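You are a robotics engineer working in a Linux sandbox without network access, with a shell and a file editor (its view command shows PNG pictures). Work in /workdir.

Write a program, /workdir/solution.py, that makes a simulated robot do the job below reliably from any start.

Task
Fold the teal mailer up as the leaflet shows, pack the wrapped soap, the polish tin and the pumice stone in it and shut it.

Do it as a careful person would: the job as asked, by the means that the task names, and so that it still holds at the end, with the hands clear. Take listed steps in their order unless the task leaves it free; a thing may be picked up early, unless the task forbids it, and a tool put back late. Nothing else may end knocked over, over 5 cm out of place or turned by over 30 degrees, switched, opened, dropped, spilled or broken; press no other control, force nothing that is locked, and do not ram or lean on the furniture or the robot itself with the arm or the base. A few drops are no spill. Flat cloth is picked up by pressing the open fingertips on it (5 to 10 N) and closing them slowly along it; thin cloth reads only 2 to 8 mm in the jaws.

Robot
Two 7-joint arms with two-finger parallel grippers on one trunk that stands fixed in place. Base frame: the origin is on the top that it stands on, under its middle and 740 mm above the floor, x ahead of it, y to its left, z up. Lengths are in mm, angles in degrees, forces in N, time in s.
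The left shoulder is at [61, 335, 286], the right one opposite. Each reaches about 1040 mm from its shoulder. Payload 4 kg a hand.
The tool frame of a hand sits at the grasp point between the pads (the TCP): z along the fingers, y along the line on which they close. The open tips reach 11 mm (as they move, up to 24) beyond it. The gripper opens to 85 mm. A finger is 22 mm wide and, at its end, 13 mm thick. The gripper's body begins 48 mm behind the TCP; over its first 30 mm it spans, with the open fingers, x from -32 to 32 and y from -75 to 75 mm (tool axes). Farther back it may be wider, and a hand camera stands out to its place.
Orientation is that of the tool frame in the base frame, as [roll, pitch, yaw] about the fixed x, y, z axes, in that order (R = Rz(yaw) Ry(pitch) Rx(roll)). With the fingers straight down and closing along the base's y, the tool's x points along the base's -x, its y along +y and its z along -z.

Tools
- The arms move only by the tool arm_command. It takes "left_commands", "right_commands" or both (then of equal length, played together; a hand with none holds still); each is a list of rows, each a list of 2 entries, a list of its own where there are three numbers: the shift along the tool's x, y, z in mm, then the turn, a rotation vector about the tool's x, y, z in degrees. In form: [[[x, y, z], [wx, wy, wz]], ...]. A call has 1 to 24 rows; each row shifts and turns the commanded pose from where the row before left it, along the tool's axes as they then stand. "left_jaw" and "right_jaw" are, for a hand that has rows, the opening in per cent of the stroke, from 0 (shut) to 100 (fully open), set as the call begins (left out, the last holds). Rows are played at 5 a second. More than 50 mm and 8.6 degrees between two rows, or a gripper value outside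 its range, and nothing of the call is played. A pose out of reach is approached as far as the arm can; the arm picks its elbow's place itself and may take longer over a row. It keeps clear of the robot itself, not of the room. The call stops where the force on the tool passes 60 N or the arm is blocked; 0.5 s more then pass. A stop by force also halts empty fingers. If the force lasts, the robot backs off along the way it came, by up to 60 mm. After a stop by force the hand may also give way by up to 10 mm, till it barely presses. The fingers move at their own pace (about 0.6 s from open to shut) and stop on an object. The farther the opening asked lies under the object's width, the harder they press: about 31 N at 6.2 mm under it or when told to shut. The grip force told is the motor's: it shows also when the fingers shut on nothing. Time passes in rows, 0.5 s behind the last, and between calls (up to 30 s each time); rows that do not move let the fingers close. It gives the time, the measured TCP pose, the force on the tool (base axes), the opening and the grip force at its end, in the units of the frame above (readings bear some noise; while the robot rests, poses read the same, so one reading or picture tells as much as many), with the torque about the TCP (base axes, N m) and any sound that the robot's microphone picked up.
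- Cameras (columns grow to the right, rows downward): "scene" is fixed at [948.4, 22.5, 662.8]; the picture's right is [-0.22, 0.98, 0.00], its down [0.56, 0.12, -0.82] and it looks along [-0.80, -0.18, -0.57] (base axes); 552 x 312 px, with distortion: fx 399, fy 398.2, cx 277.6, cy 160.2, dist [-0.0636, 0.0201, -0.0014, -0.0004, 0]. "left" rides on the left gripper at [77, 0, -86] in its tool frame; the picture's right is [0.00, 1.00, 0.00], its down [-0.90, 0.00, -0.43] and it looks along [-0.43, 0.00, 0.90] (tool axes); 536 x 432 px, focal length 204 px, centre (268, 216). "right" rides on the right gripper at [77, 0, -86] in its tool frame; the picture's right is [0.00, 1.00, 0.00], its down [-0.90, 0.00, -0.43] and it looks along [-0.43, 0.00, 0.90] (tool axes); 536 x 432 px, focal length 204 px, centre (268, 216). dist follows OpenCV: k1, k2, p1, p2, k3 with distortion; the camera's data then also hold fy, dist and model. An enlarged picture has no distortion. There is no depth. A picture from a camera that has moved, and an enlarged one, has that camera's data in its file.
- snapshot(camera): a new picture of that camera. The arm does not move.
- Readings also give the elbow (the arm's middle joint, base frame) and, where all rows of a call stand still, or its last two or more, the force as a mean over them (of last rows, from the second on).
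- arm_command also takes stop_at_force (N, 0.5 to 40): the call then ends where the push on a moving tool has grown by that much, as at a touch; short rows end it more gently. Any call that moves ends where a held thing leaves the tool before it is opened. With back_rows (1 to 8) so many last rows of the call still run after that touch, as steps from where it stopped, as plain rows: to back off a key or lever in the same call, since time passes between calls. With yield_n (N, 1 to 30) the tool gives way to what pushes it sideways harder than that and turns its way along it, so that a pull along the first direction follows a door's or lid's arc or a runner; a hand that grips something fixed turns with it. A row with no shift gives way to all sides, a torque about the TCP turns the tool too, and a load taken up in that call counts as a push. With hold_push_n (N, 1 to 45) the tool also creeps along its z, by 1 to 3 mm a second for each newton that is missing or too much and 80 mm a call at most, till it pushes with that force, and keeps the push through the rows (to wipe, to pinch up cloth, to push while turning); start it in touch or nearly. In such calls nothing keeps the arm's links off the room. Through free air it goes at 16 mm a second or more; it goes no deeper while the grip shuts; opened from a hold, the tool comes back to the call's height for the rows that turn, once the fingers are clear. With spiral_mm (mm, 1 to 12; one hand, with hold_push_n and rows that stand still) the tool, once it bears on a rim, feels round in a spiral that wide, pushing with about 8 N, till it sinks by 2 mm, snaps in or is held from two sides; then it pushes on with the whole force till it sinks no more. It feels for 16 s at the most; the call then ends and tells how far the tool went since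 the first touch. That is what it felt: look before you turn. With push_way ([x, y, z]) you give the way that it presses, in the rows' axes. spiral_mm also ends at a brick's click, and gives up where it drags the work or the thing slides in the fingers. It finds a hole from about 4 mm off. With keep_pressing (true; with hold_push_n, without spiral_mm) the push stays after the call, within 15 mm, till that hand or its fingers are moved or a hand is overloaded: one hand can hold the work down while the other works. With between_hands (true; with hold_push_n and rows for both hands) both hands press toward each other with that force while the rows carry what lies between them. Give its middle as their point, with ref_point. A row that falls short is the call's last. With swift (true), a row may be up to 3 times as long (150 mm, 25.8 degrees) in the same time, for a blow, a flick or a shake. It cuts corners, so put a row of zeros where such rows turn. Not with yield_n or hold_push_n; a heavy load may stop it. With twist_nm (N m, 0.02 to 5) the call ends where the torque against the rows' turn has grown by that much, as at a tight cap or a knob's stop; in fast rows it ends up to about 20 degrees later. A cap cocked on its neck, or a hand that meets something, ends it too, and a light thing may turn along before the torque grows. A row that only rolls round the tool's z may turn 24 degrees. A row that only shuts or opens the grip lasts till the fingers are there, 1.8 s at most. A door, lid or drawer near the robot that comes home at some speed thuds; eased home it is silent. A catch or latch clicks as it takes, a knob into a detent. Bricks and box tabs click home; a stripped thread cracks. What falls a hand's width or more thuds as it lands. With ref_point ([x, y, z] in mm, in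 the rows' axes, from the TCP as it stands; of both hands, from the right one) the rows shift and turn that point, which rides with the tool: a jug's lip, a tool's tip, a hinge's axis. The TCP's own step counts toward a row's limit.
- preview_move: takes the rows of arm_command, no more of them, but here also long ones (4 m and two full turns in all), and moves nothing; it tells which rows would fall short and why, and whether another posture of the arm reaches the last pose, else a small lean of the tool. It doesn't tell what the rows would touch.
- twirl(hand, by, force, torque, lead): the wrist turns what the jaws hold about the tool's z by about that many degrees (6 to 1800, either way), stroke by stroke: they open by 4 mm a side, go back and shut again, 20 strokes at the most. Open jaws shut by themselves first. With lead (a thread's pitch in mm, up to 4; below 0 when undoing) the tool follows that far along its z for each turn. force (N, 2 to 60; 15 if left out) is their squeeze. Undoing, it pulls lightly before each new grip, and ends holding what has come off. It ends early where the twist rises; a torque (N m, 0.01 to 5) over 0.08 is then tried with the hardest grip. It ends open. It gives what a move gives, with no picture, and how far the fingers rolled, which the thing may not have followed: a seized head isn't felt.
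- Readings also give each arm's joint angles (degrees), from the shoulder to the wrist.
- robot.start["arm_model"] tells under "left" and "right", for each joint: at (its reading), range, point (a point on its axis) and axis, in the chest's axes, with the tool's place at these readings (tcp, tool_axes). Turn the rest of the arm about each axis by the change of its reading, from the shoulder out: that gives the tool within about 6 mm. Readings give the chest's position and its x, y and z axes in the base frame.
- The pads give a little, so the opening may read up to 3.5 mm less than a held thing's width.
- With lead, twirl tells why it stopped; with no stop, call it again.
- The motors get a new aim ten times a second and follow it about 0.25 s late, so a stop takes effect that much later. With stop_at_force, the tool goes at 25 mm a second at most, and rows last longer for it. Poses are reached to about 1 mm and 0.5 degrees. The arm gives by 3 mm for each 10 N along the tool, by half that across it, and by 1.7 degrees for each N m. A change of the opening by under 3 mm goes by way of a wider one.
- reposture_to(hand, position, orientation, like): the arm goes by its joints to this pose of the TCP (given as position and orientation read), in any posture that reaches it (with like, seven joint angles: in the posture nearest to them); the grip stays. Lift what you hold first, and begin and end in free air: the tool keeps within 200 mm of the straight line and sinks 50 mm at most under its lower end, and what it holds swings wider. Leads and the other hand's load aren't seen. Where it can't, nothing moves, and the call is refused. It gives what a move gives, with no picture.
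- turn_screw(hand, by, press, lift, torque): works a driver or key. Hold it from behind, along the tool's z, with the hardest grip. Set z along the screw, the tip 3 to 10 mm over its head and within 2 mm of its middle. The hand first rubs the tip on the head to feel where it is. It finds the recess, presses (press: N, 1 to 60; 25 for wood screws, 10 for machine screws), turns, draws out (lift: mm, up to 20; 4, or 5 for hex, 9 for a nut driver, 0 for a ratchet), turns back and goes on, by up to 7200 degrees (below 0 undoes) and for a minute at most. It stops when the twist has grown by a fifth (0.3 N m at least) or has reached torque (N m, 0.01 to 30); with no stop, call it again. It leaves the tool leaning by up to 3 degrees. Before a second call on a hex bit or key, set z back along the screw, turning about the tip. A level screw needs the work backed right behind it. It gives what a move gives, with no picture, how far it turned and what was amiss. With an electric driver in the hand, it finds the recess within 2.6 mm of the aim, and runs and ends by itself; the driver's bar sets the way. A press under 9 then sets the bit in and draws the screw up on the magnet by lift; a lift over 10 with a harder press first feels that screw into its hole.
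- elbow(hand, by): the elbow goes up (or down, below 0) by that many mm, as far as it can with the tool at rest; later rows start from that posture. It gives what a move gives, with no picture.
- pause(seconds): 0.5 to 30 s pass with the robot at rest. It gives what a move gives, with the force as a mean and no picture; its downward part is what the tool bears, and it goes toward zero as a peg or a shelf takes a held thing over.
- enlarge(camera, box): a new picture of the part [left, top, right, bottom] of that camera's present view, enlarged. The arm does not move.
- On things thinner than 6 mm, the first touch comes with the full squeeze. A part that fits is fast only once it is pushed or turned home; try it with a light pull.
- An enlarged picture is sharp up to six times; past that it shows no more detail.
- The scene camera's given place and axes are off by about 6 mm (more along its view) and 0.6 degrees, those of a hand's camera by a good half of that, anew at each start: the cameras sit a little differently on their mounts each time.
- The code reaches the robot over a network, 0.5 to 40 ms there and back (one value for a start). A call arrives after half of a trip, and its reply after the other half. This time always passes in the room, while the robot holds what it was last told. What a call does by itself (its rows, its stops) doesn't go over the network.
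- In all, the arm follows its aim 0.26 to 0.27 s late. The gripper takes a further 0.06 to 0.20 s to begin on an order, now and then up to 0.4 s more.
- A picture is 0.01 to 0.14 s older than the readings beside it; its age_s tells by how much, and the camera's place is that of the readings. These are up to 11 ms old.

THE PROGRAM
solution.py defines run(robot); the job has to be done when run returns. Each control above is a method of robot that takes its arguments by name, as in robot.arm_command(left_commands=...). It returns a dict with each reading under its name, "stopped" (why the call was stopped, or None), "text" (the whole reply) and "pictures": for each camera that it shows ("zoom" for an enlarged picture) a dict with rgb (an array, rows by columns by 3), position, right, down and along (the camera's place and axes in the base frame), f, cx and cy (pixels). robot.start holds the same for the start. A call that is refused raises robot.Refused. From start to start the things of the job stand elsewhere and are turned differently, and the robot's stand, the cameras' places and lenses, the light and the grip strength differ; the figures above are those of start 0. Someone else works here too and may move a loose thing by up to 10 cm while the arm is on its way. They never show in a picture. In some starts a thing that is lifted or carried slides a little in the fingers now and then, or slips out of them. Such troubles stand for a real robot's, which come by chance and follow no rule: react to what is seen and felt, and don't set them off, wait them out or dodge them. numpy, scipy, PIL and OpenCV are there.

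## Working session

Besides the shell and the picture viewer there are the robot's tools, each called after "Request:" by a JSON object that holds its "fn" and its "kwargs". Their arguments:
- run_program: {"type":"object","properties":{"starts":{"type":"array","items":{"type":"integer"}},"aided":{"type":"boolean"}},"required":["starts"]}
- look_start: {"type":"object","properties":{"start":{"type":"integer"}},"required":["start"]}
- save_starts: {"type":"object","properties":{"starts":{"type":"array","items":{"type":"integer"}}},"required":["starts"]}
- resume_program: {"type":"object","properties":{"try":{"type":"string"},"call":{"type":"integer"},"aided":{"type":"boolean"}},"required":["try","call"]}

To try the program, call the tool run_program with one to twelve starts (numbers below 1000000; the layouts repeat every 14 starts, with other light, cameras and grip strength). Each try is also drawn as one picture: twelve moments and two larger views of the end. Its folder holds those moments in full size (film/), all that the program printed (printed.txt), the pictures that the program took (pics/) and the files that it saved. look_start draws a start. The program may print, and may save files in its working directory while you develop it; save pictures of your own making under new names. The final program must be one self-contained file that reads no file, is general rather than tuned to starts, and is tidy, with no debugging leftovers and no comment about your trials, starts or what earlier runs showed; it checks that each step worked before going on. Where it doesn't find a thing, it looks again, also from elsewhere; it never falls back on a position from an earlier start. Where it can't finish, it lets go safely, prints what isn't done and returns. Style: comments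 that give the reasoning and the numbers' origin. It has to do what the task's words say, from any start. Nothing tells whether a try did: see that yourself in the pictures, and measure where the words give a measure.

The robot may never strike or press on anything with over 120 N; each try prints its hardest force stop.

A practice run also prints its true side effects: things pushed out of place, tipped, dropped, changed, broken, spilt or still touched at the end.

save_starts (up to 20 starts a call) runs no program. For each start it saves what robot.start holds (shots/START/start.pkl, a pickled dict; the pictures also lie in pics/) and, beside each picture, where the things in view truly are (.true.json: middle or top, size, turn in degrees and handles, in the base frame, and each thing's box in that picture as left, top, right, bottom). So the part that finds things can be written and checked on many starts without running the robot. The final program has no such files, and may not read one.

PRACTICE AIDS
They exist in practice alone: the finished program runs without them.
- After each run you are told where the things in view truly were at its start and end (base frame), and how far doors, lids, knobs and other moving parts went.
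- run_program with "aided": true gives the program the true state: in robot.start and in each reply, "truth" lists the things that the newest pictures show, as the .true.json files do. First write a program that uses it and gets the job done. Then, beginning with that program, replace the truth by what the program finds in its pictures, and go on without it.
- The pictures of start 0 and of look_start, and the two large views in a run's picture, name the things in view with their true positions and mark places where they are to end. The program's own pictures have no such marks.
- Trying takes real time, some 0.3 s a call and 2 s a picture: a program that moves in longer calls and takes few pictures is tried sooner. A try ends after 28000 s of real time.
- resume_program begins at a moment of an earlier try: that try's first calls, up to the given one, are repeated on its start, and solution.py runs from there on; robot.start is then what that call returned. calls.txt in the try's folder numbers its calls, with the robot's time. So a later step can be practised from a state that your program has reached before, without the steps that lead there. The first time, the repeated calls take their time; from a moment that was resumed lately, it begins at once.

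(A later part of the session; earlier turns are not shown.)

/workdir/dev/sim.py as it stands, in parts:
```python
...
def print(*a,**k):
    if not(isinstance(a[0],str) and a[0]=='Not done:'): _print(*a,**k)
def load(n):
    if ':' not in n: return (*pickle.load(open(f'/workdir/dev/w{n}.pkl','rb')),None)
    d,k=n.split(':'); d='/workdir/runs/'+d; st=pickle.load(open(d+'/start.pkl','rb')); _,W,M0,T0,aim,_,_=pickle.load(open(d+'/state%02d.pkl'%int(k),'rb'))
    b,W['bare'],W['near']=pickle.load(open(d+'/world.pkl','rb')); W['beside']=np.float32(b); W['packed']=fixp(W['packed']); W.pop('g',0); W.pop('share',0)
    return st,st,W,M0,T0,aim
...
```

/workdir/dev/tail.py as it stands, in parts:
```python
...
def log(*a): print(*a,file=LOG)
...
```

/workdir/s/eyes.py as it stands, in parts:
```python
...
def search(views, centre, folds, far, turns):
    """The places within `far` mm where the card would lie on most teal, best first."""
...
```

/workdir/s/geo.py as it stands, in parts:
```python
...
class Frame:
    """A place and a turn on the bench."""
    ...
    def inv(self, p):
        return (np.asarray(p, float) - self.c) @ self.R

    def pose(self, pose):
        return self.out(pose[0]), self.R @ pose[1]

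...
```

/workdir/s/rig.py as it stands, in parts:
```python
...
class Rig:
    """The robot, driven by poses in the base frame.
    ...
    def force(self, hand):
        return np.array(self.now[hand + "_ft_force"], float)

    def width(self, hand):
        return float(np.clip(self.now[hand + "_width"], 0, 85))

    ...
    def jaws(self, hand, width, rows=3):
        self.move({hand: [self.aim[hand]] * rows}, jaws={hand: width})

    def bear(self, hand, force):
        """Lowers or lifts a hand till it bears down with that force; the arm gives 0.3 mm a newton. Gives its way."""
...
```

Request:
{"fn": "run_program", "kwargs": {"starts": [44,55,48,47], "aided": true}}

```text
start 44: the program ran to its end; ended at 1336 s after 1101 calls; force stops 0; side effects: none; picture: runs/082_start44/film.png
truly, at the start (base frame, mm): teal mailer middle [203.0, -388.0, 2.0], turned 98.0 degrees; wrapped soap middle [284.0, -67.0, 9.0], turned 178.0 degrees; teal mailer inside top [199.0, -388.0, 3.0], turned 98.0 degrees; polish tin middle [112.0, -52.0, 9.0], turned -25.0 degrees; pumice stone middle [38.0, -148.0, 9.0], turned -81.0 degrees; terminal cap middle [295.0, 95.0, 13.0], turned 90.0 degrees; heating element middle [155.0, 95.0, 68.0], turned 90.0 degrees; terminal cap middle [295.0, 150.0, 13.0], turned 90.0 degrees; clamp bar middle [232.0, 123.0, 14.0], turned 90.0 degrees; teal mailer left front ear middle [306.0, -499.0, 2.0], turned to -0.0 degrees (shut 90.0, open 0.0); heating element middle [155.0, 160.0, 68.0], turned 90.0 degrees; brass thumb nut middle [295.0, 215.0, 18.0], turned 90.0 degrees; teal mailer right front ear middle [270.0, -252.0, 2.0], turned to -0.0 degrees (shut 90.0, open 0.0); teal mailer right inner wall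 middle [174.0, -189.0, 2.0], turned to 0.0 degrees (shut 90.0, open 0.0); teal mailer front wall middle [289.0, -375.0, 2.0], turned to 0.0 degrees (shut 90.0, open 0.0); rod thermostat middle [70.0, 125.0, 79.0], turned 90.0 degrees
truly, at the end (base frame, mm): tall peg middle [225.0, -795.0, 59.0], turned 90.0 degrees; tall peg middle [160.0, -795.0, 59.0], turned 90.0 degrees; tall peg middle [225.0, -738.0, 59.0], turned 90.0 degrees; tall peg middle [160.0, -738.0, 59.0], turned 90.0 degrees; cutlery pot middle [62.0, -772.0, 48.0], turned 90.0 degrees; ball finial middle [298.0, -798.0, 17.0], turned 90.0 degrees; ball finial middle [298.0, -738.0, 17.0], turned 90.0 degrees; terminal cap middle [295.0, 150.0, 13.0], turned 90.0 degrees; brass thumb nut middle [295.0, 215.0, 18.0], turned 90.0 degrees; drainer frame middle [225.0, -1000.0, 20.0], turned 90.0 degrees; clamp bar middle [232.0, 123.0, 14.0], turned 90.0 degrees; cloth rail middle [70.0, -1000.0, 19.0], turned 90.0 degrees; teal mailer right wall top middle [243.0, -64.0, 63.0], turned to 81.5 degrees (shut 90.0, open 0.0); teal mailer right front ear middle [276.0, -64.0, 32.0], turned to 89.5 degrees (shut 90.0, open 0.0); anode seal middle [230.0, 215.0, 16.0], turned 90.0 degrees; heating element middle [155.0, 95.0, 68.0], turned 90.0 degrees
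truly, parts that move: teal mailer left front ear turns from 90 (shut) to 0 (open) degrees: -0 at the start, -27.9 to 165 on the way, 89.7 at the end; teal mailer right front ear turns from 90 (shut) to 0 (open) degrees: -0 at the start, -27.9 to 167.8 on the way, 89.5 at the end; teal mailer right inner wall turns from 90 (shut) to 0 (open) degrees: 0 at the start, -0.1 to 109.3 on the way, 97.7 at the end; teal mailer front wall turns from 90 (shut) to 0 (open) degrees: 0 at the start, 0 to 147 on the way, 87.1 at the end; teal mailer right outer wall turns from 90 (shut) to 0 (open) degrees: -0 at the start, -0.4 to 90.5 on the way, 89.6 at the end; teal mailer right wall top turns from 90 (shut) to 0 (open) degrees: 0 at the start, -0.5 to 90.9 on the way, 81.5 at the end; teal mailer right back ear turns from 90 (shut) to 0 (open) degrees: 0 at the start, -21.2 to 166.7 on the way, 89.7 at the end; teal mailer back wall turns from 90 (shut) to 0 (open) degrees: -0 at the start, -0 to 152.9 on the way, 91.3 at the end
Could not lift the front wall: it did not hold
Could not push the wrapped soap aside: it did not hold
calls 1101 pics 214 t 1336 cpu 144

start 55: the program ran to its end; ended at 1919 s after 1505 calls; force stops 1, the hardest at 80 N; side effects: none; picture: runs/082_start55/film.png
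truly, at the start (base frame, mm): teal mailer middle [270.0, -368.0, 2.0], turned 90.0 degrees; wrapped soap middle [262.0, -21.0, 9.0], turned -108.0 degrees; teal mailer inside top [266.0, -368.0, 3.0], turned 90.0 degrees; polish tin middle [148.0, 0.0, 9.0], turned -111.0 degrees; pumice stone middle [49.0, -110.0, 9.0], turned 4.0 degrees; teal mailer left front ear middle [356.0, -493.0, 2.0], turned to -0.0 degrees (shut 90.0, open 0.0); teal mailer front wall middle [357.0, -368.0, 2.0], turned to -0.0 degrees (shut 90.0, open 0.0); teal mailer left outer wall middle [270.0, -502.0, 2.0], turned to -0.0 degrees (shut 90.0, open 0.0); teal mailer left wall top middle [270.0, -536.0, 2.0], turned to 0.0 degrees (shut 90.0, open 0.0); teal mailer left inner wall middle [270.0, -570.0, 2.0], turned to 0.0 degrees (shut 90.0, open 0.0); teal mailer right front ear middle [356.0, -244.0, 2.0], turned to -0.0 degrees (shut 90.0, open 0.0); teal mailer left back ear middle [184.0, -493.0, 2.0], turned to 0.0 degrees (shut 90.0, open 0.0); teal mailer back wall middle [183.0, -368.0, 2.0], turned to -0.0 degrees (shut 90.0, open 0.0); teal mailer right outer wall middle [270.0, -234.0, 2.0], turned to 0.0 degrees (shut 90.0, open 0.0); teal mailer right inner wall middle [270.0, -167.0, 2.0], turned to 0.0 degrees (shut 90.0, open 0.0); teal mailer right wall top middle [270.0, -201.0, 2.0], turned to 0.0 degrees (shut 90.0, open 0.0)
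truly, at the end (base frame, mm): teal mailer middle [251.0, -141.0, 2.0], turned 90.0 degrees; tall peg middle [225.0, -795.0, 59.0], turned 90.0 degrees; tall peg middle [160.0, -795.0, 59.0], turned 90.0 degrees; tall peg middle [225.0, -738.0, 59.0], turned 90.0 degrees; tall peg middle [160.0, -738.0, 59.0], turned 90.0 degrees; cutlery pot middle [62.0, -772.0, 48.0], turned 90.0 degrees; ball finial middle [298.0, -798.0, 17.0], turned 90.0 degrees; ball finial middle [298.0, -738.0, 17.0], turned 90.0 degrees; drainer frame middle [225.0, -1000.0, 20.0], turned 90.0 degrees; cloth rail middle [70.0, -1000.0, 19.0], turned 90.0 degrees; teal mailer right front ear middle [285.0, -41.0, 33.0], turned to 89.7 degrees (shut 90.0, open 0.0); teal mailer right wall top middle [251.0, -41.0, 63.0], turned to 79.4 degrees (shut 90.0, open 0.0); brass thumb nut middle [295.0, 215.0, 18.0], turned 90.0 degrees; teal mailer right outer wall middle [251.0, -38.0, 32.0], turned to 89.6 degrees (shut 90.0, open 0.0); teal mailer right inner wall middle [251.0, -45.0, 34.0], turned to 99.8 degrees (shut 90.0, open 0.0); teal mailer front wall middle [311.0, -141.0, 32.0], turned to 84.4 degrees (shut 90.0, open 0.0)
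truly, parts that move: teal mailer left front ear turns from 90 (shut) to 0 (open) degrees: -0 at the start, -26.6 to 163.8 on the way, 89.8 at the end; teal mailer front wall turns from 90 (shut) to 0 (open) degrees: -0 at the start, -0 to 146 on the way, 84.4 at the end; teal mailer left outer wall turns from 90 (shut) to 0 (open) degrees: -0 at the start, -0.2 to 90.5 on the way, 89.6 at the end; teal mailer left wall top turns from 90 (shut) to 0 (open) degrees: 0 at the start, -1.1 to 81.7 on the way, 79.6 at the end; teal mailer left inner wall turns from 90 (shut) to 0 (open) degrees: 0 at the start, -0.1 to 133.5 on the way, 99.6 at the end; teal mailer right front ear turns from 90 (shut) to 0 (open) degrees: -0 at the start, -26.6 to 160.8 on the way, 89.7 at the end; teal mailer left back ear turns from 90 (shut) to 0 (open) degrees: 0 at the start, -49.6 to 163.8 on the way, 89.5 at the end; teal mailer back wall turns from 90 (shut) to 0 (open) degrees: -0 at the start, -0 to 153.7 on the way, 91.3 at the end
Could not lift the front wall: it did not hold
Could not fold the first front ear: the mailer is not to be made out
Could not fold the first front ear: stopped in row 13 (left hand): the force on the tool passed its limit at 80 N (the readings are from after the stop); the commanded pose is now the measured one
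Could not fold the first front ear: the wrapped soap can't be set aside
Could not roll the first side wall: there is nothing to bear on
calls 1505 pics 259 t 1919 cpu 225

start 48: the program ran to its end; ended at 1288 s after 983 calls; force stops 1, the hardest at 60 N; side effects: none; picture: runs/082_start48/film.png
truly, at the start (base frame, mm): teal mailer middle [164.0, -127.0, 2.0], turned 28.0 degrees; wrapped soap middle [297.0, 61.0, 9.0], turned -5.0 degrees; teal mailer inside top [162.0, -123.0, 3.0], turned 28.0 degrees; polish tin middle [125.0, 204.0, 9.0], turned -70.0 degrees; pumice stone middle [248.0, 161.0, 9.0], turned -140.0 degrees; rod thermostat middle [350.0, 252.0, 79.0], turned 45.0 degrees; heating element middle [434.0, 216.0, 68.0], turned 45.0 degrees; anode rod middle [413.0, 308.0, 60.0], turned 45.0 degrees; heating element middle [388.0, 170.0, 68.0], turned 45.0 degrees; heater flange middle [622.0, 291.0, 94.0], turned 45.0 degrees; anode seal middle [526.0, 202.0, 16.0], turned 45.0 degrees; brass thumb nut middle [572.0, 156.0, 18.0], turned 45.0 degrees; clamp bar middle [463.0, 136.0, 14.0], turned 45.0 degrees; terminal cap middle [526.0, 110.0, 13.0], turned 45.0 degrees; teal mailer right front ear middle [314.0, -145.0, 2.0], turned to -0.0 degrees (shut 90.0, open 0.0); terminal cap middle [487.0, 71.0, 13.0], turned 45.0 degrees
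truly, at the end (base frame, mm): heating element middle [434.0, 216.0, 68.0], turned 45.0 degrees; rod thermostat middle [350.0, 252.0, 79.0], turned 45.0 degrees; heating element middle [388.0, 170.0, 68.0], turned 45.0 degrees; anode rod middle [413.0, 308.0, 60.0], turned 45.0 degrees; anode seal middle [526.0, 202.0, 16.0], turned 45.0 degrees; heater flange middle [622.0, 291.0, 94.0], turned 45.0 degrees; clamp bar middle [463.0, 136.0, 14.0], turned 45.0 degrees; terminal cap middle [526.0, 110.0, 13.0], turned 45.0 degrees; terminal cap middle [487.0, 71.0, 13.0], turned 45.0 degrees; teal mailer right wall top middle [340.0, -99.0, 63.0], turned to 83.3 degrees (shut 90.0, open 0.0); teal mailer right outer wall middle [343.0, -101.0, 32.0], turned to 89.6 degrees (shut 90.0, open 0.0); teal mailer right inner wall middle [337.0, -97.0, 33.0], turned to 96.0 degrees (shut 90.0, open 0.0); teal mailer right lid wing middle [333.0, -90.0, 38.0], turned to 96.4 degrees (shut 90.0, open 0.0); teal mailer back wall middle [283.0, 2.0, 32.0], turned to 87.2 degrees (shut 90.0, open 0.0); teal mailer front wall middle [225.0, -97.0, 32.0], turned to 89.9 degrees (shut 90.0, open 0.0); teal mailer tuck flap middle [228.0, -93.0, 31.0], turned to 84.0 degrees (shut 90.0, open 0.0)
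truly, parts that move: teal mailer right front ear turns from 90 (shut) to 0 (open) degrees: -0 at the start, -37.2 to 164.8 on the way, 89.5 at the end; teal mailer right outer wall turns from 90 (shut) to 0 (open) degrees: -0 at the start, -2.2 to 90.5 on the way, 89.6 at the end; teal mailer right wall top turns from 90 (shut) to 0 (open) degrees: 0 at the start, -0.8 to 86.3 on the way, 83.3 at the end; teal mailer right back ear turns from 90 (shut) to 0 (open) degrees: 0 at the start, -19.1 to 164.7 on the way, 89.5 at the end; teal mailer right inner wall turns from 90 (shut) to 0 (open) degrees: 0 at the start, -0.1 to 127.9 on the way, 96 at the end; teal mailer back wall turns from 90 (shut) to 0 (open) degrees: -0 at the start, -0 to 151.4 on the way, 87.2 at the end; teal mailer front wall turns from 90 (shut) to 0 (open) degrees: 0 at the start, 0 to 149.2 on the way, 89.9 at the end; teal mailer right lid wing turns from 90 (shut) to 0 (open) degrees: 0 at the start, 0 to 172 on the way, 96.4 at the end
Could not lift the front wall: stopped in row 8 (left hand): the force on the tool passed its limit at 60 N (the readings are from after the stop); the commanded pose is now the measured one
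calls 983 pics 179 t 1288 cpu 114

start 47: the program ran to its end; ended at 1054 s after 818 calls; force stops 0; side effects: none; picture: runs/082_start47/film.png
truly, at the start (base frame, mm): teal mailer middle [237.0, 22.0, 2.0], turned 84.0 degrees; wrapped soap middle [290.0, 308.0, 9.0], turned 90.0 degrees; teal mailer inside top [233.0, 23.0, 3.0], turned 84.0 degrees; polish tin middle [185.0, 332.0, 9.0], turned -50.0 degrees; pumice stone middle [4.0, 232.0, 9.0], turned -155.0 degrees; brass thumb nut middle [345.0, 565.0, 18.0], turned 90.0 degrees; heater flange middle [285.0, 695.0, 94.0], turned 90.0 degrees; terminal cap middle [345.0, 500.0, 13.0], turned 90.0 degrees; anode seal middle [280.0, 565.0, 16.0], turned 90.0 degrees; terminal cap middle [345.0, 445.0, 13.0], turned 90.0 degrees; heating element middle [205.0, 510.0, 68.0], turned 90.0 degrees; clamp bar middle [282.0, 473.0, 14.0], turned 90.0 degrees; heating element middle [205.0, 445.0, 68.0], turned 90.0 degrees; teal mailer front wall middle [323.0, 14.0, 2.0], turned to 0.0 degrees (shut 90.0, open 0.0); teal mailer right front ear middle [334.0, 138.0, 2.0], turned to -0.0 degrees (shut 90.0, open 0.0); anode rod middle [125.0, 560.0, 60.0], turned 90.0 degrees
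truly, at the end (base frame, mm): teal mailer middle [290.0, -97.0, 2.0], turned 76.0 degrees; wrapped soap middle [290.0, 309.0, 9.0], turned 91.0 degrees; teal mailer inside top [287.0, -96.0, 3.0], turned 76.0 degrees; polish tin middle [185.0, 332.0, 9.0], turned -50.0 degrees; pumice stone middle [4.0, 232.0, 9.0], turned -155.0 degrees; tall peg middle [275.0, -445.0, 59.0], turned 90.0 degrees; ball finial middle [348.0, -448.0, 17.0], turned 90.0 degrees; tall peg middle [275.0, -388.0, 59.0], turned 90.0 degrees; tall peg middle [210.0, -445.0, 59.0], turned 90.0 degrees; ball finial middle [348.0, -388.0, 17.0], turned 90.0 degrees; terminal cap middle [345.0, 445.0, 13.0], turned 90.0 degrees; tall peg middle [210.0, -388.0, 59.0], turned 90.0 degrees; drainer frame middle [275.0, -650.0, 20.0], turned 90.0 degrees; terminal cap middle [345.0, 500.0, 13.0], turned 90.0 degrees; heating element middle [205.0, 445.0, 68.0], turned 90.0 degrees; clamp bar middle [282.0, 473.0, 14.0], turned 90.0 degrees
truly, parts that move: teal mailer front wall turns from 90 (shut) to 0 (open) degrees: 0 at the start, 0 to 147 on the way, 69.6 at the end; teal mailer right front ear turns from 90 (shut) to 0 (open) degrees: -0 at the start, -27.9 to 162.5 on the way, 89 at the end; teal mailer left front ear turns from 90 (shut) to 0 (open) degrees: -0 at the start, -27.9 to -0 on the way, -12.5 at the end; teal mailer back wall turns from 90 (shut) to 0 (open) degrees: -0 at the start, -0 to 149.6 on the way, 80.9 at the end; teal mailer right outer wall turns from 90 (shut) to 0 (open) degrees: -0 at the start, -0.1 to 90.4 on the way, 44.4 at the end; teal mailer left outer wall turns from 90 (shut) to 0 (open) degrees: -0 at the start, -0 to 0.5 on the way, 0 at the end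; teal mailer right wall top turns from 90 (shut) to 0 (open) degrees: 0 at the start, -1.1 to 72.1 on the way, 40.9 at the end; teal mailer right back ear turns from 90 (shut) to 0 (open) degrees: 0 at the start, -33.9 to 161.7 on the way, 79.9 at the end
Could not roll the first side wall: the side wall's tabs did not catch
Could not roll the first side wall: the end strip does not roll in
Could not roll the first side wall: the end strip does not roll in
Could not roll the first side wall: the end strip does not roll in
Could not roll the first side wall: the end strip does not roll in
Could not roll the first side wall: the end strip does not roll in
Not done: roll the first side wall, fold the second front ear, fold the second back ear, roll the second side wall, pack the wrapped soap, push the wrapped soap aside, pack the polish tin, push the polish tin aside, pack the pumice stone, fold the first wing, fold the second wing, fold the tuck flap, shut the lid
calls 818 pics 124 t 1054 cpu 71
```

```bash
cd /workdir; ./sm2 082_start47; W=190 ./lg 082_start47 8 9 | grep -v "elbow\|swing" | tail -78
```

```text
## 082_start47
 | 1 find mailer and goods | 2 lift front wall 2.7 | 3 fold front wall 1.3 | 4 raise back wall 1.4* 0.6 | 5 fold back wall 0.6 | 6 fold first front ear 0.9* 0.3 | 7 fold first back ear 1.2* 0.7 | 8 roll first side wall 0.1 1.2 FAILED the side wall's tabs did not catch | 9 roll first side wall 0.9 FAILED the end strip does not roll in | 10 roll first side wall 1.1 FAILED the end strip does not roll in | 11 roll first side wall 1.1 FAILED the end strip does not roll in | 12 roll first side wall 1.1 FAILED the end strip does not roll in | 13 roll first side wall 1.3 FAILED the end strip does not roll in
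300 399s bite L[186,-28,47] F[9,2,6] w55.7 lean[-6.8 0.3] (rF[-4,-1,10]) [-3,1],-0.3 riw=28 rwt=14 
301 400s bite L[182,-28,51] F[8,3,6] w55.7 lean[-6.8 0.3] (rF[-5,0,10]) [-3,1],-0.3 riw=35 
302 402s roll L[212,-28,8] F[-1,0,0] w53.7 (rF[-1,0,10]) [-2,1],-0.3 riw=12 rwt=-1 
303 405s roll L[187,-29,27] F[4,-1,1] w54.6 (rF[-7,0,14]) [-4,0],-0.3 riw=30 rwt=10 
304 410s roll L[76,-23,99] F[0,0,2] w53.9 (rF[-3,1,11]) [-2,1],-0.3 row=77 
305 411s roll L[59,-20,99] F[0,-2,0] w53.9 (rF[-1,0,10]) [-2,1],0.7 riw=26 rwt=6 row=89 
306 413s roll L[156,-28,62] F[1,-1,-1] w53.5 (rF[-2,0,9]) [-2,1],-0.3 riw=18 rwt=1 row=41 
307 415s roll L[241,-1,94] F[0,0,0] w53.5 (rF[-1,0,5]) [-1,1],-0.3 
 look#309 [297.3 -98.9 75.3] [1,0],-0.3 share 0.00 fw=90/90 rfe=93/90 lfe=-13/-13 bw=79/78 rbe=95/90 lbe=-16/-15 l=-31/-29 row=39/41 rwt=12/1 riw=12/18 0.2s
310 417s roll L[241,0,34] F[1,-1,0] w53.5 (rF[0,0,7]) [1,0],-0.3 
311 423s ease L[121,-1,86] F[0,0,1] w53.5 (rF[1,0,7]) [1,0],-0.3 riw=25 rwt=6 row=90 
312 426s ease L[80,23,47] F[0,0,2] w54.0 (rF[1,0,7]) [1,2],0.7 rwt=63 riw=45 rbe=95 
313 427s roll L[83,23,41] F[1,1,1] w45.0 [0,1],-0.3 rwt=64 riw=61 row=89 rbe=92 STOP stopped in row 3 (left hand): the held thing left the tool 
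314 428s bear R[-68,-56,29] F[-1,0,3] w2.7 [0,1],0.7 
315 429s bear R[-68,-56,29] F[-1,-1,8] w2.7 [0,1],0.7 
316 430s roll L[85,25,42] F[-1,0,2] w44.6 (rF[0,2,8]) [0,1],0.7 rbe=89 
317 431s roll L[87,26,38] F[-1,1,1] w37.6 [0,0],0.7 rwt=61 riw=78 STOP stopped in row 4 (left hand): the held thing left the tool 
318 432s bear R[-67,-56,28] F[-2,0,9] w2.7 [0,0],0.7 riw=80 
319 433s roll L[89,26,36] F[-1,-1,2] w34.3 (rF[0,1,7]) [0,0],0.7 riw=83 
320 434s roll L[96,27,32] F[2,-1,3] w19.7 (rF[1,0,7]) [1,2],0.7 riw=107 rwt=58 
321 436s roll L[98,27,31] F[-3,-1,0] w17.0 (rF[3,1,5]) [2,1],0.7 riw=112 rwt=56 
322 437s roll L[101,27,31] F[0,-1,0] w9.0 (rF[1,1,6]) [1,1],0.7 riw=122 row=90 bw=80 
323 439s roll L[100,28,31] F[-1,-1,0] w9.8 (rF[3,1,6]) [1,1],0.7 
324 441s roll L[101,27,17] F[-1,0,0] w9.6 [1,1],0.7 rwt=59 STOP stopped in row 6 (left hand): the force on the tool changed by as much as was asked; the commanded pose now lies on the row's 
325 442s bear L[101,26,16] F[4,-1,18] w9.0 [1,1],0.7 riw=120 
326 443s bear L[101,26,16] F[4,1,20] w9.0 [1,1],0.7 rwt=60 
327 444s bear L[101,26,16] F[5,0,29] w9.0 [1,1],0.7 
328 445s bear L[101,26,16] F[4,4,32] w9.0 [1,1],0.7 
329 446s bear L[101,26,16] F[6,7,36] w9.0 [1,1],0.7 riw=117 rwt=63 
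330 446s bear L[101,26,15] F[7,6,42] w9.0 [1,1],0.7 riw=114 rwt=66 bw=82 
331 447s bear L[101,25,15] F[7,4,42] w9.0 [1,1],0.7 riw=112 rwt=68 
332 448s bear L[100,25,14] F[10,10,47] w9.6 [1,1],0.7 riw=109 rwt=71 
333 448s bear L[101,25,14] F[3,3,25] w9.6 [1,1],0.7 
334 449s bear L[101,25,14] F[1,0,12] w9.6 [1,1],0.7 
335 450s bear L[101,25,15] F[1,-1,5] w9.4 [1,1],0.7 
336 451s bear L[101,25,15] F[1,-2,4] w9.4 [1,2],0.7,tilt1 
337 452s bear L[101,26,15] F[0,-2,1] w9.4 [1,2],0.7,tilt1 
338 453s roll L[101,26,18] F[0,-1,2] w44.5 [1,2],0.7 riw=108 
339 454s roll L[85,29,79] F[0,1,0] w44.5 [1,2],0.7 riw=70 rwt=41 row=52 
 look#341 [294.8 -97.7 76.3] [0,-2],-0.3 share 0.00 fw=90/90 rfe=93/89 lfe=-14/-13 bw=83/81 rbe=95/89 lbe=-18/-15 l=-30/-29 row=51/52 rwt=52/41 riw=45/70 0.1s
FAILED the side wall's tabs did not catch
342 455s withdraw L[85,24,79] F[-1,1,0] w44.5 [0,-2],-0.3 
343 458s withdraw L[84,5,137] F[0,0,1] w44.5 [0,-2],-0.3 
344 460s let_go R[-68,-58,30] F[1,1,-1] w43.8 [0,-1],-0.3 fw=70 
345 461s let_go R[-83,-57,90] F[0,0,0] w43.8 [0,-1],-0.3 
387 reposture_to right [64,5,-2,99,0,76,64] 
 look#389 [295.6 -98.9 75.6] [1,0],0.4 share 0.00 fw=73/70 rfe=94/89 lfe=-14/-13 bw=81/81 rbe=95/89 lbe=-15/-15 l=-28/-30 row=51/52 rwt=51/41 riw=51/70 4.0s
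=== 9 roll the first side wall call 389 t 498 cpu 39
 plan 0.92 at [295.6 -98.9 75.6] stay left [for=15 sid=15] hold [u=-70 v=-56.5 cam=180 for=0 sid=0] 0.8s
 look#399 [296.4 -98.6 75.8] [0,1],0.2 share 0.00 fw=73/70 rfe=94/89 lfe=-14/-13 bw=82/81 rbe=95/89 lbe=-15/-15 l=-29/-30 row=52/52 rwt=52/41 riw=51/70 0.1s
400 515s take R[-69,-56,86] F[0,-1,0] w60.4 [0,1],0.2 
401 516s take R[-68,-55,31] F[-1,0,0] w60.4 [0,1],0.2 
402 518s take R[-68,-55,26] F[-1,0,2] w3.0 [-2,1],-0.8 fw=90 bw=79 
403 519s bear R[-68,-55,26] F[0,0,11] w3.0 [-2,1],-0.8 
404 520s bear R[-68,-55,26] F[-1,2,14] w3.0 [-2,1],-0.8 
 look#411 [ 294.1 -100.9 75.4] [1,-1],-0.4 share 0.00 fw=90/90 rfe=94/89 lfe=-14/-13 bw=80/79 rbe=95/89 lbe=-16/-15 l=-31/-30 row=50/51 rwt=53/40 riw=52/70 0.3s
412 527s roll L[240,3,36] F[0,-1,1] w54.0 (rF[-2,2,16]) [1,-1],-0.4 
413 533s ease L[123,3,89] F[0,0,1] w54.0 (rF[-1,2,16]) [1,-1],-0.4 
414 537s ease L[80,26,55] F[-1,2,9] w57.6 (rF[-1,1,14]) [1,-1],-0.4 riw=62 rwt=51 rbe=140 row=78 bw=89 
415 538s roll L[78,25,55] F[-7,3,29] w53.8 (rF[-2,2,12]) OFF[-7,0,13] [1,-1],-0.4 riw=80 rwt=33 rbe=146 row=82 bw=92 
416 540s roll L[79,23,59] F[-8,0,45] w53.6 (rF[-2,2,12]) OFF[-10,-2,22] [1,-1],-0.4 riw=88 rwt=25 
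417 541s roll L[79,21,59] F[-12,-2,49] w53.8 (rF[1,1,13]) OFF[-13,-4,25] [1,-1],-0.4 riw=92 rwt=21 row=83 
418 541s roll L[80,21,59] F[-19,0,48] w55.2 (rF[0,1,13]) OFF[-17,-4,25] [1,-1],-0.4 rbe=144 
419 543s roll L[85,21,59] F[-16,-1,44] w64.7 (rF[-1,1,13]) OFF[-15,-3,23] [1,-1],-0.4 
420 549s roll L[86,20,59] F[-14,-1,44] w66.3 (rF[1,2,12]) OFF[-13,-3,22] [2,0],-0.4 riw=94 rbe=136 
FAILED the end strip does not roll in
421 553s withdraw L[79,26,49] F[1,0,5] w32.4 [1,-1],-0.4 rwt=53 riw=72 rbe=91 row=89 bw=83 STOP stopped in row 19 (left hand): the held thing left the tool 
422 554s bear (lF[1,0,5]) R[-64,-57,24] F[-2,-1,10] w3.0 [1,-1],-0.4 
423 555s withdraw L[85,27,54] F[0,-1,2] w32.4 [2,0],0.6 rwt=45 riw=78 rbe=88 row=81 STOP stopped in row 4 (left hand): the held thing left the tool 
424 556s bear R[-64,-57,24] F[0,0,6] w3.0 [2,0],0.6 
425 556s bear R[-64,-57,24] F[-1,1,10] w3.0 [2,0],0.6 
426 562s withdraw L[198,2,77] F[0,0,0] w32.4 (rF[-1,1,8]) [2,0],-0.4 rwt=41 riw=70 row=52 rbe=85 
427 568s withdraw L[244,3,94] F[0,0,0] w32.4 (rF[-1,1,10]) [2,0],-0.4 
428 571s withdraw L[251,-4,153] F[1,0,0] w32.4 (rF[-1,0,8]) [2,0],-0.4 
429 572s bear R[-64,-58,24] F[0,0,2] w3.0 [2,0],-0.4 
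430 573s let_go R[-64,-57,25] F[0,-1,0] w43.9 [2,0],-0.4 fw=70 
431 574s let_go R[-66,-59,86] F[-1,0,-1] w43.9 [2,0],-0.4 
 look#471 [ 294.3 -100.2 75.4] [1,0],-0.4 share 0.00 fw=73/70 rfe=94/91 lfe=-14/-13 bw=81/82 rbe=95/85 lbe=-14/-15 l=-28/-30 row=51/52 rwt=49/41 riw=54/70 4.4s
```

```bash
cd /workdir && cat dev/rolls.py; python3 dev/rolls.py 081; python3 dev/rolls.py 082
```

```text
import sys,re,glob
for d in sorted(sum((glob.glob(f'runs/{a}*/log.txt') for a in sys.argv[1:]),[])):
    A={}; cur=None
    def flush():
        if cur: print(d[5:-8],cur['k'],cur['ch'],'|',' | '.join(cur['ph']),cur.get('res','ok'))
    for l in open(d):
        if l.startswith('==='):
            flush(); cur=None
            if 'roll the' in l: cur=dict(k=l.split()[1],c='r' if 'first' in l else 'l',ph=[],ch='')
        if 'look#' in l or 'plan' in l:
            if cur and 'plan' in l: cur['ch']=l.split('[')[2].split(']')[0].replace('for=','f').replace('sid=','s')+' '+('L' if ' left ' in l else 'R')
            continue
        for k,v in re.findall(r' (\w+)=(-?\d+)',l): A[k]=int(v)
        if cur:
            if 'FAILED' in l: cur['res']='FAIL'
            w=l.split()
            if len(w)>3 and w[2] in('roll','ease','bite') and 'tilt' not in w[2]:
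                c=cur['c']; s=f"{A.get(c+'ow',0)},{A.get(c+'wt',0)},{A.get(c+'iw',0)}"
                if not cur['ph'] or cur['ph'][-1].split(':')[-1]!=s:
                    if len(cur['ph'])<12 and s!='0,0,0': cur['ph'].append(w[2][0]+':'+s)
    flush()
081_start45 9 f15 s15 L | b:0,14,31 | b:0,14,36 | r:0,-1,12 | r:0,10,32 | r:78,7,25 | r:89,7,25 | r:41,1,17 | e:90,7,24 | e:90,61,40 | r:90,73,48 | r:90,75,48 | r:88,79,48 ok
081_start45 12 f0 s15 R | b:0,15,30 | b:0,15,35 | r:0,-1,12 | r:0,10,30 | r:78,8,25 | r:90,8,23 | r:41,1,16 | e:90,8,24 | e:90,66,36 | r:90,88,33 | r:88,91,33 | r:88,95,46 ok
081_start46 8 f0 s15 L | b:0,15,29 | b:0,15,34 | r:0,0,12 | r:0,7,29 | r:63,13,52 | r:76,13,49 | r:35,1,25 | e:86,6,35 | e:90,12,96 | r:90,12,117 | r:90,10,134 | r:90,24,134 ok
081_start46 11 f0 s15 R | b:0,15,29 | b:0,15,33 | r:0,1,11 | r:0,10,27 | r:64,17,43 | r:76,17,41 | r:35,6,21 | e:87,9,27 | e:90,32,74 | r:90,28,100 | r:88,26,120 | r:90,26,133 ok
081_start49 9 f15 s15 R | b:-3,0,0 | b:0,15,35 | b:0,15,37 | r:0,2,14 | r:0,9,28 | r:62,17,46 | r:72,17,46 | r:32,6,23 | e:84,10,33 | e:90,20,88 | r:87,17,112 | r:90,17,126 ok
081_start49 12 f0 s15 R | r:1,0,0 | b:-2,0,0 | b:0,14,35 | r:0,0,14 | r:0,7,28 | r:60,13,52 | r:71,13,52 | r:33,2,26 | e:85,5,34 | e:90,13,95 | r:90,13,117 | r:90,10,136 ok
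081_start50 9 f15 s15 L | b:0,14,31 | b:0,12,38 | r:0,-1,14 | r:0,10,32 | r:77,7,27 | r:88,7,25 | r:41,1,18 | e:90,5,23 | e:90,53,49 | r:90,69,57 | r:90,71,71 | r:88,73,71 ok
081_start50 12 f0 s15 R | b:0,15,32 | b:0,15,36 | r:0,-1,12 | r:0,10,31 | r:77,7,26 | r:88,7,24 | r:41,1,17 | e:90,7,24 | e:90,64,38 | r:90,84,38 | r:90,85,38 | r:88,87,51 ok
082_start44 9 f0 s15 L | b:0,14,29 | b:0,14,34 | r:0,0,12 | r:0,10,30 | r:78,7,24 | r:88,7,23 | r:41,1,15 | r:35,4,22 | e:90,8,24 | e:90,68,34 | r:90,83,38 | r:90,88,53 ok
082_start44 12 f0 s15 R | r:2,0,0 | b:0,15,29 | b:0,15,33 | r:0,-1,10 | r:0,10,28 | r:76,8,26 | r:88,8,24 | r:40,1,16 | e:90,5,21 | e:90,69,36 | r:90,91,36 | r:89,91,51 ok
082_start47 8 f0 s15 L | b:0,14,28 | b:0,14,35 | r:0,-1,12 | r:0,10,30 | r:77,10,30 | r:89,6,26 | r:41,1,18 | e:90,6,25 | e:90,63,45 | r:89,64,61 | r:89,61,78 | r:89,61,83 FAIL
082_start47 9 f15 s15 L | r:52,41,70 | e:78,51,62 | r:82,33,80 | r:82,25,88 | r:83,21,92 | r:83,21,94 FAIL
082_start47 10 f0 s0 L | r:52,41,70 | e:75,49,65 | r:75,38,78 | r:77,31,84 | r:77,26,89 | r:77,26,91 FAIL
082_start47 11 f15 s0 L | r:49,42,70 | e:78,48,64 | r:82,32,80 | r:82,26,87 | r:82,22,90 FAIL
082_start47 12 f30 s15 L | r:52,40,70 | e:77,47,66 | r:81,34,79 | r:81,26,87 | r:81,22,91 | r:81,22,93 FAIL
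082_start47 13 f0 s15 L | r:50,39,70 | e:72,53,61 | r:75,38,76 | r:77,32,82 | r:77,28,87 | r:77,28,89 FAIL
082_start48 9 f15 s15 R | b:-1,0,0 | b:-1,16,28 | b:-1,16,33 | r:-1,2,12 | r:-1,10,24 | r:54,18,52 | r:64,18,52 | r:28,7,26 | e:76,13,41 | e:90,20,87 | r:87,19,112 | r:90,19,128 ok
082_start48 12 f0 s15 R | b:0,16,34 | r:0,3,12 | r:0,11,27 | r:68,16,36 | r:80,16,33 | r:37,6,18 | e:88,9,23 | e:90,62,42 | r:90,83,42 | r:88,89,50 | r:88,90,54 | r:88,90,69 ok
082_start55 12 f15 s15 R |  FAIL
082_start55 13 f0 s15 L | r:-1,-2,-2 | b:-1,16,27 | b:-1,16,32 | r:-1,2,11 | r:-1,12,27 | r:76,12,27 | r:87,12,25 | r:40,6,17 | e:90,10,22 | e:90,62,39 | r:90,76,44 | r:90,83,44 ok
082_start55 16 f0 s15 R | b:0,14,32 | b:0,14,37 | r:0,-1,13 | r:0,8,30 | r:72,10,38 | r:85,8,32 | r:39,1,20 | e:90,5,26 | e:90,29,80 | r:90,24,108 | r:87,24,118 | r:90,22,122 ok
```

```bash
cd /workdir && cat > dev/clicks.py <<'E'
import sys,re,glob
for d in sorted(sum((glob.glob(f'runs/{a}*/log.txt') for a in sys.argv[1:]),[])):
    A={}; cur=None; out=[]
    for l in open(d):
        if l.startswith('==='):
            if out: print(d[5:-8],*out)
            out=[]; cur=('r' if 'first' in l else 'l') if 'roll the' in l else None; on=False
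        if 'look#' in l or 'plan' in l: continue
        for k,v in re.findall(r' (\w+)=(-?\d+)',l): A[k]=int(v)
        m=re.search(r' [LR]\[(\S+?)\] F\[(\S+?)\] w(\S+)',l)
        if cur and m and l.split()[2] in('roll','bear'):
            p=list(map(int,m[1].split(','))); F=list(map(int,m[2].split(','))); w=float(m[3])
            if abs(p[0])>95 and w<14 and abs(p[0])<110 and p[1]>10: on=True
            if on and w<14 and abs(p[0])>95 and p[1]>10 and len(out)<10:
                out.append(f"[z{p[2]} F{F[2]} w{w:.0f} {A.get(cur+'wt')},{A.get(cur+'iw')}{' CLICK' if 'click' in l else ''}]")
                if 'click' in l: cur=None
    if out: print(d[5:-8],*out)
E
python3 dev/clicks.py 080 081 082 | sed 's/_start/_/'
```

```text
080_53 [z31 F0 w9 57,123] [z31 F-1 w9 57,123] [z31 F1 w9 59,120] [z31 F15 w9 59,120] [z30 F21 w9 59,120] [z29 F23 w9 59,120] [z27 F21 w9 59,120] [z26 F23 w9 61,119] [z25 F22 w9 61,119] [z24 F23 w9 61,119]
080_53 [z32 F0 w10 53,124] [z32 F0 w10 53,123] [z26 F0 w10 58,121] [z23 F9 w10 58,121] [z18 F9 w10 60,121] [z16 F19 w10 68,112] [z14 F18 w10 76,104] [z13 F26 w10 80,100 CLICK]
080_54 [z31 F0 w12 49,125] [z31 F0 w10 54,125] [z31 F-1 w9 57,122] [z31 F0 w10 57,122] [z29 F0 w9 59,120] [z27 F11 w9 59,120] [z25 F16 w9 59,120] [z23 F16 w9 59,120] [z16 F14 w9 61,120] [z16 F20 w9 61,117]
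080_54 [z32 F4 w9 71,110] [z32 F0 w9 71,110] [z31 F0 w10 74,107] [z31 F21 w10 74,107] [z30 F25 w10 80,100 CLICK]
080_56 [z31 F3 w10 54,125] [z30 F1 w12 50,125] [z29 F0 w11 54,123] [z28 F16 w10 54,123] [z25 F13 w10 57,123] [z20 F12 w10 57,121] [z17 F16 w10 59,121] [z17 F21 w9 59,121] [z16 F26 w9 61,119] [z16 F32 w9 65,115]
080_56 [z30 F0 w9 57,123] [z31 F0 w11 52,125] [z29 F1 w9 58,122] [z28 F14 w9 58,122] [z27 F24 w9 60,122] [z27 F27 w9 60,120] [z27 F31 w9 60,120] [z27 F33 w9 60,120] [z25 F35 w9 61,120] [z23 F34 w9 61,118]
080_63 [z30 F0 w10 55,123] [z30 F0 w12 52,123] [z27 F0 w10 54,123] [z25 F13 w9 58,123] [z24 F19 w9 58,120] [z23 F20 w9 60,120] [z20 F19 w9 60,120] [z18 F22 w9 60,120] [z18 F27 w9 60,119] [z18 F29 w9 62,119]
080_63 [z33 F4 w9 70,110] [z32 F0 w10 74,106] [z32 F0 w10 80,100 CLICK]
081_45 [z31 F0 w9 70,110] [z31 F1 w10 70,110] [z31 F1 w9 70,110] [z31 F18 w10 70,110] [z31 F21 w10 70,110] [z30 F23 w10 70,110] [z29 F24 w10 72,108] [z28 F23 w10 72,108] [z27 F24 w10 74,106] [z26 F23 w10 74,106]
081_45 [z33 F5 w10 70,110] [z33 F0 w10 78,103] [z32 F-1 w10 81,99 CLICK]
081_46 [z29 F0 w9 57,122] [z29 F1 w10 54,122] [z25 F0 w9 59,120] [z23 F11 w9 59,120] [z19 F12 w9 59,120] [z17 F17 w9 62,118] [z15 F21 w9 74,106] [z14 F23 w10 81,99 CLICK]
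081_46 [z30 F1 w9 56,124] [z29 F1 w9 56,124] [z16 F1 w9 62,118] [z16 F16 w9 62,118] [z14 F22 w9 77,103] [z13 F25 w9 80,100 CLICK]
081_49 [z31 F0 w11 51,124] [z31 F2 w12 51,124] [z31 F0 w11 54,123] [z29 F14 w10 56,123] [z26 F13 w9 56,123] [z20 F13 w9 58,123] [z18 F16 w9 58,121] [z17 F22 w9 60,121] [z17 F27 w9 60,119] [z16 F32 w9 64,116]
081_49 [z30 F-2 w9 57,122] [z30 F0 w10 57,122] [z28 F0 w9 59,121] [z28 F18 w9 59,121] [z27 F23 w9 59,121] [z27 F28 w9 59,121] [z27 F32 w9 61,119] [z16 F10 w9 66,114] [z13 F26 w10 85,95 CLICK]
081_50 [z31 F1 w13 70,104] [z31 F0 w9 70,111] [z31 F2 w9 65,115] [z16 F13 w9 69,111] [z15 F21 w10 72,108] [z14 F24 w10 77,104] [z13 F23 w10 80,101 CLICK]
081_50 [z32 F5 w10 71,109] [z32 F0 w10 75,105] [z27 F0 w10 81,99 CLICK]
082_44 [z33 F6 w9 71,109] [z32 F1 w9 73,107] [z15 F8 w10 82,98 CLICK]
082_44 [z32 F6 w9 70,110] [z33 F0 w9 77,104] [z15 F2 w9 84,97 CLICK]
082_47 [z31 F0 w9 56,122] [z31 F0 w10 56,122] [z17 F0 w10 59,122] [z16 F18 w9 59,120] [z16 F20 w9 60,120] [z16 F29 w9 60,120] [z16 F32 w9 60,120] [z16 F36 w9 63,117] [z15 F42 w9 66,114] [z15 F42 w9 68,112]
082_48 [z30 F0 w11 53,125] [z30 F0 w12 53,123] [z25 F0 w11 55,123] [z22 F10 w10 57,123] [z18 F11 w10 57,123] [z17 F22 w9 59,120] [z16 F26 w9 59,120] [z16 F30 w9 63,117] [z15 F34 w9 66,114] [z15 F39 w10 70,110]
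082_48 [z33 F7 w10 70,110] [z32 F-1 w9 70,110] [z32 F-1 w10 81,99 CLICK]
082_55 [z32 F3 w9 69,111] [z30 F0 w9 69,111] [z29 F0 w9 69,111] [z29 F14 w10 69,111] [z29 F17 w10 69,111] [z28 F22 w10 80,100 CLICK]
082_55 [z31 F0 w10 54,124] [z31 F1 w11 52,124] [z25 F0 w10 58,121] [z23 F13 w9 58,121] [z23 F23 w9 58,121] [z23 F26 w9 60,119] [z21 F30 w9 60,119] [z20 F30 w9 60,119] [z18 F30 w9 60,119] [z18 F31 w9 60,119]
```

```bash
cd /workdir && cat > /tmp/x1.py <<'E'
import pickle
def run(robot):
    s=pickle.load(open('/workdir/runs/082_start47/start.pkl','rb'))
    for k in('arm_model','chest axes','chest position'): robot.start[k]=s[k]
    rig=Rig(robot); hand='left'; M=Frame(296,-99,75.6)
    def show(w):
        T={''.join(x[0] for x in t['name'][12:].split()):t.get('now') for t in rig.now.get('truth') or [] if t['name'].startswith('teal mailer ')}
        print(w,M.inv(rig.pose(hand)[0]).round(1),(rig.force(hand)@M.R).round(),round(rig.width(hand),1),rig.now['left_grasp_force'],[T.get(k) for k in('row','rwt','riw','bw','fw','rbe','rfe')],'CLICK'*('click' in rig.heard))
    rig.jaws(hand,8); show('start')
    for f in (20,30,38):
        rig.bear(hand,f); show(f)
    for w in (11,8,12,8,13,8):
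        rig.jaws(hand,w); show(f'w{w}'); rig.bear(hand,38); show('  b')
        if 'click' in rig.heard: break
E
./mk s/geo.py s/rig.py /tmp/x1.py
```

```text
built
```

Request:
{"fn": "resume_program", "kwargs": {"try": "082_start47", "call": 324, "aided": true}}

```text
start 47: the program ran to its end; ended at 449 s after 12 calls; force stops 0; side effects: set box front is still touched; set box right side is still touched; set box right roll is still touched; set box right inner is still touched; picture: runs/083_start47/film.png
truly, at the start (base frame, mm): teal mailer middle [237.0, 22.0, 2.0], turned 84.0 degrees; wrapped soap middle [290.0, 308.0, 9.0], turned 90.0 degrees; teal mailer inside top [233.0, 23.0, 3.0], turned 84.0 degrees; polish tin middle [185.0, 332.0, 9.0], turned -50.0 degrees; pumice stone middle [4.0, 232.0, 9.0], turned -155.0 degrees; brass thumb nut middle [345.0, 565.0, 18.0], turned 90.0 degrees; heater flange middle [285.0, 695.0, 94.0], turned 90.0 degrees; terminal cap middle [345.0, 500.0, 13.0], turned 90.0 degrees; anode seal middle [280.0, 565.0, 16.0], turned 90.0 degrees; terminal cap middle [345.0, 445.0, 13.0], turned 90.0 degrees; heating element middle [205.0, 510.0, 68.0], turned 90.0 degrees; clamp bar middle [282.0, 473.0, 14.0], turned 90.0 degrees; heating element middle [205.0, 445.0, 68.0], turned 90.0 degrees; teal mailer front wall middle [323.0, 14.0, 2.0], turned to 0.0 degrees (shut 90.0, open 0.0); teal mailer right front ear middle [334.0, 138.0, 2.0], turned to -0.0 degrees (shut 90.0, open 0.0); anode rod middle [125.0, 560.0, 60.0], turned 90.0 degrees
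truly, at the end (base frame, mm): teal mailer middle [297.0, -98.0, 2.0], turned 75.0 degrees; wrapped soap middle [290.0, 308.0, 9.0], turned 91.0 degrees; teal mailer inside top [294.0, -97.0, 3.0], turned 75.0 degrees; polish tin middle [185.0, 332.0, 9.0], turned -50.0 degrees; pumice stone middle [4.0, 232.0, 9.0], turned -155.0 degrees; teal mailer right inner wall middle [322.0, -5.0, 34.0], turned to 100.8 degrees (shut 90.0, open 0.0); teal mailer right back ear middle [289.0, 7.0, 33.0], turned to 90.1 degrees (shut 90.0, open 0.0); teal mailer right wall top middle [323.0, -2.0, 63.0], turned to 79.6 degrees (shut 90.0, open 0.0); teal mailer right front ear middle [354.0, -10.0, 31.0], turned to 90.0 degrees (shut 90.0, open 0.0); teal mailer left front ear middle [326.0, -234.0, 31.0], turned to -12.7 degrees (shut 90.0, open 0.0); teal mailer front wall middle [352.0, -113.0, 32.0], turned to 89.4 degrees (shut 90.0, open 0.0); teal mailer left outer wall middle [263.0, -228.0, 2.0], turned to 0.7 degrees (shut 90.0, open 0.0); teal mailer back wall middle [239.0, -83.0, 32.0], turned to 83.1 degrees (shut 90.0, open 0.0); teal mailer right lid wing middle [234.0, 37.0, 107.0], turned to -0.3 degrees (shut 90.0, open 0.0); teal mailer left wall top middle [254.0, -260.0, 2.0], turned to 0.3 degrees (shut 90.0, open 0.0); teal mailer left back ear middle [201.0, -201.0, 30.0], turned to -15.9 degrees (shut 90.0, open 0.0)
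truly, parts that move: teal mailer front wall turns from 90 (shut) to 0 (open) degrees: 0 at the start, 0 to 146.9 on the way, 89.4 at the end; teal mailer right front ear turns from 90 (shut) to 0 (open) degrees: -0 at the start, -27.9 to 163.1 on the way, 90 at the end; teal mailer left front ear turns from 90 (shut) to 0 (open) degrees: -0 at the start, -27.9 to -0 on the way, -12.7 at the end; teal mailer back wall turns from 90 (shut) to 0 (open) degrees: -0 at the start, -0 to 150 on the way, 83.1 at the end; teal mailer right outer wall turns from 90 (shut) to 0 (open) degrees: -0 at the start, -0.1 to 90.4 on the way, 90.4 at the end; teal mailer left outer wall turns from 90 (shut) to 0 (open) degrees: -0 at the start, -0 to 0.8 on the way, 0.7 at the end; teal mailer right wall top turns from 90 (shut) to 0 (open) degrees: 0 at the start, -0.5 to 79.6 on the way, 79.6 at the end; teal mailer right back ear turns from 90 (shut) to 0 (open) degrees: 0 at the start, -35.4 to 161.4 on the way, 90.1 at the end
start [101.4  10.3  43.5] [-2. -2.  1.] 11.1 10.3 [90.4, 60.4, 119.2, 81.3, 89.3, 90.0, 90.0] 
20 [101.1   9.4  39. ] [-1. -0. 17.] 11.5 14.0 [90.4, 60.9, 118.7, 81.5, 89.2, 90.0, 90.0] 
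30 [101.1   9.4  38.4] [ 1.  2. 28.] 11.5 13.7 [90.4, 61.9, 117.8, 81.7, 89.2, 90.0, 90.0] 
38 [100.7   9.1  37.5] [ 4.  5. 36.] 12.1 14.9 [90.4, 64.9, 114.9, 81.9, 89.2, 90.0, 90.0] 
w11 [100.5   9.1  38.3] [1. 1. 3.] 11.6 2.0 [90.4, 62.5, 117.1, 82.0, 89.3, 90.0, 90.0] 
  b [100.4   7.6  34.2] [ 4.  6. 39.] 13.3 7.6 [90.4, 79.6, 100.8, 83.1, 89.4, 90.1, 90.0] CLICK
```

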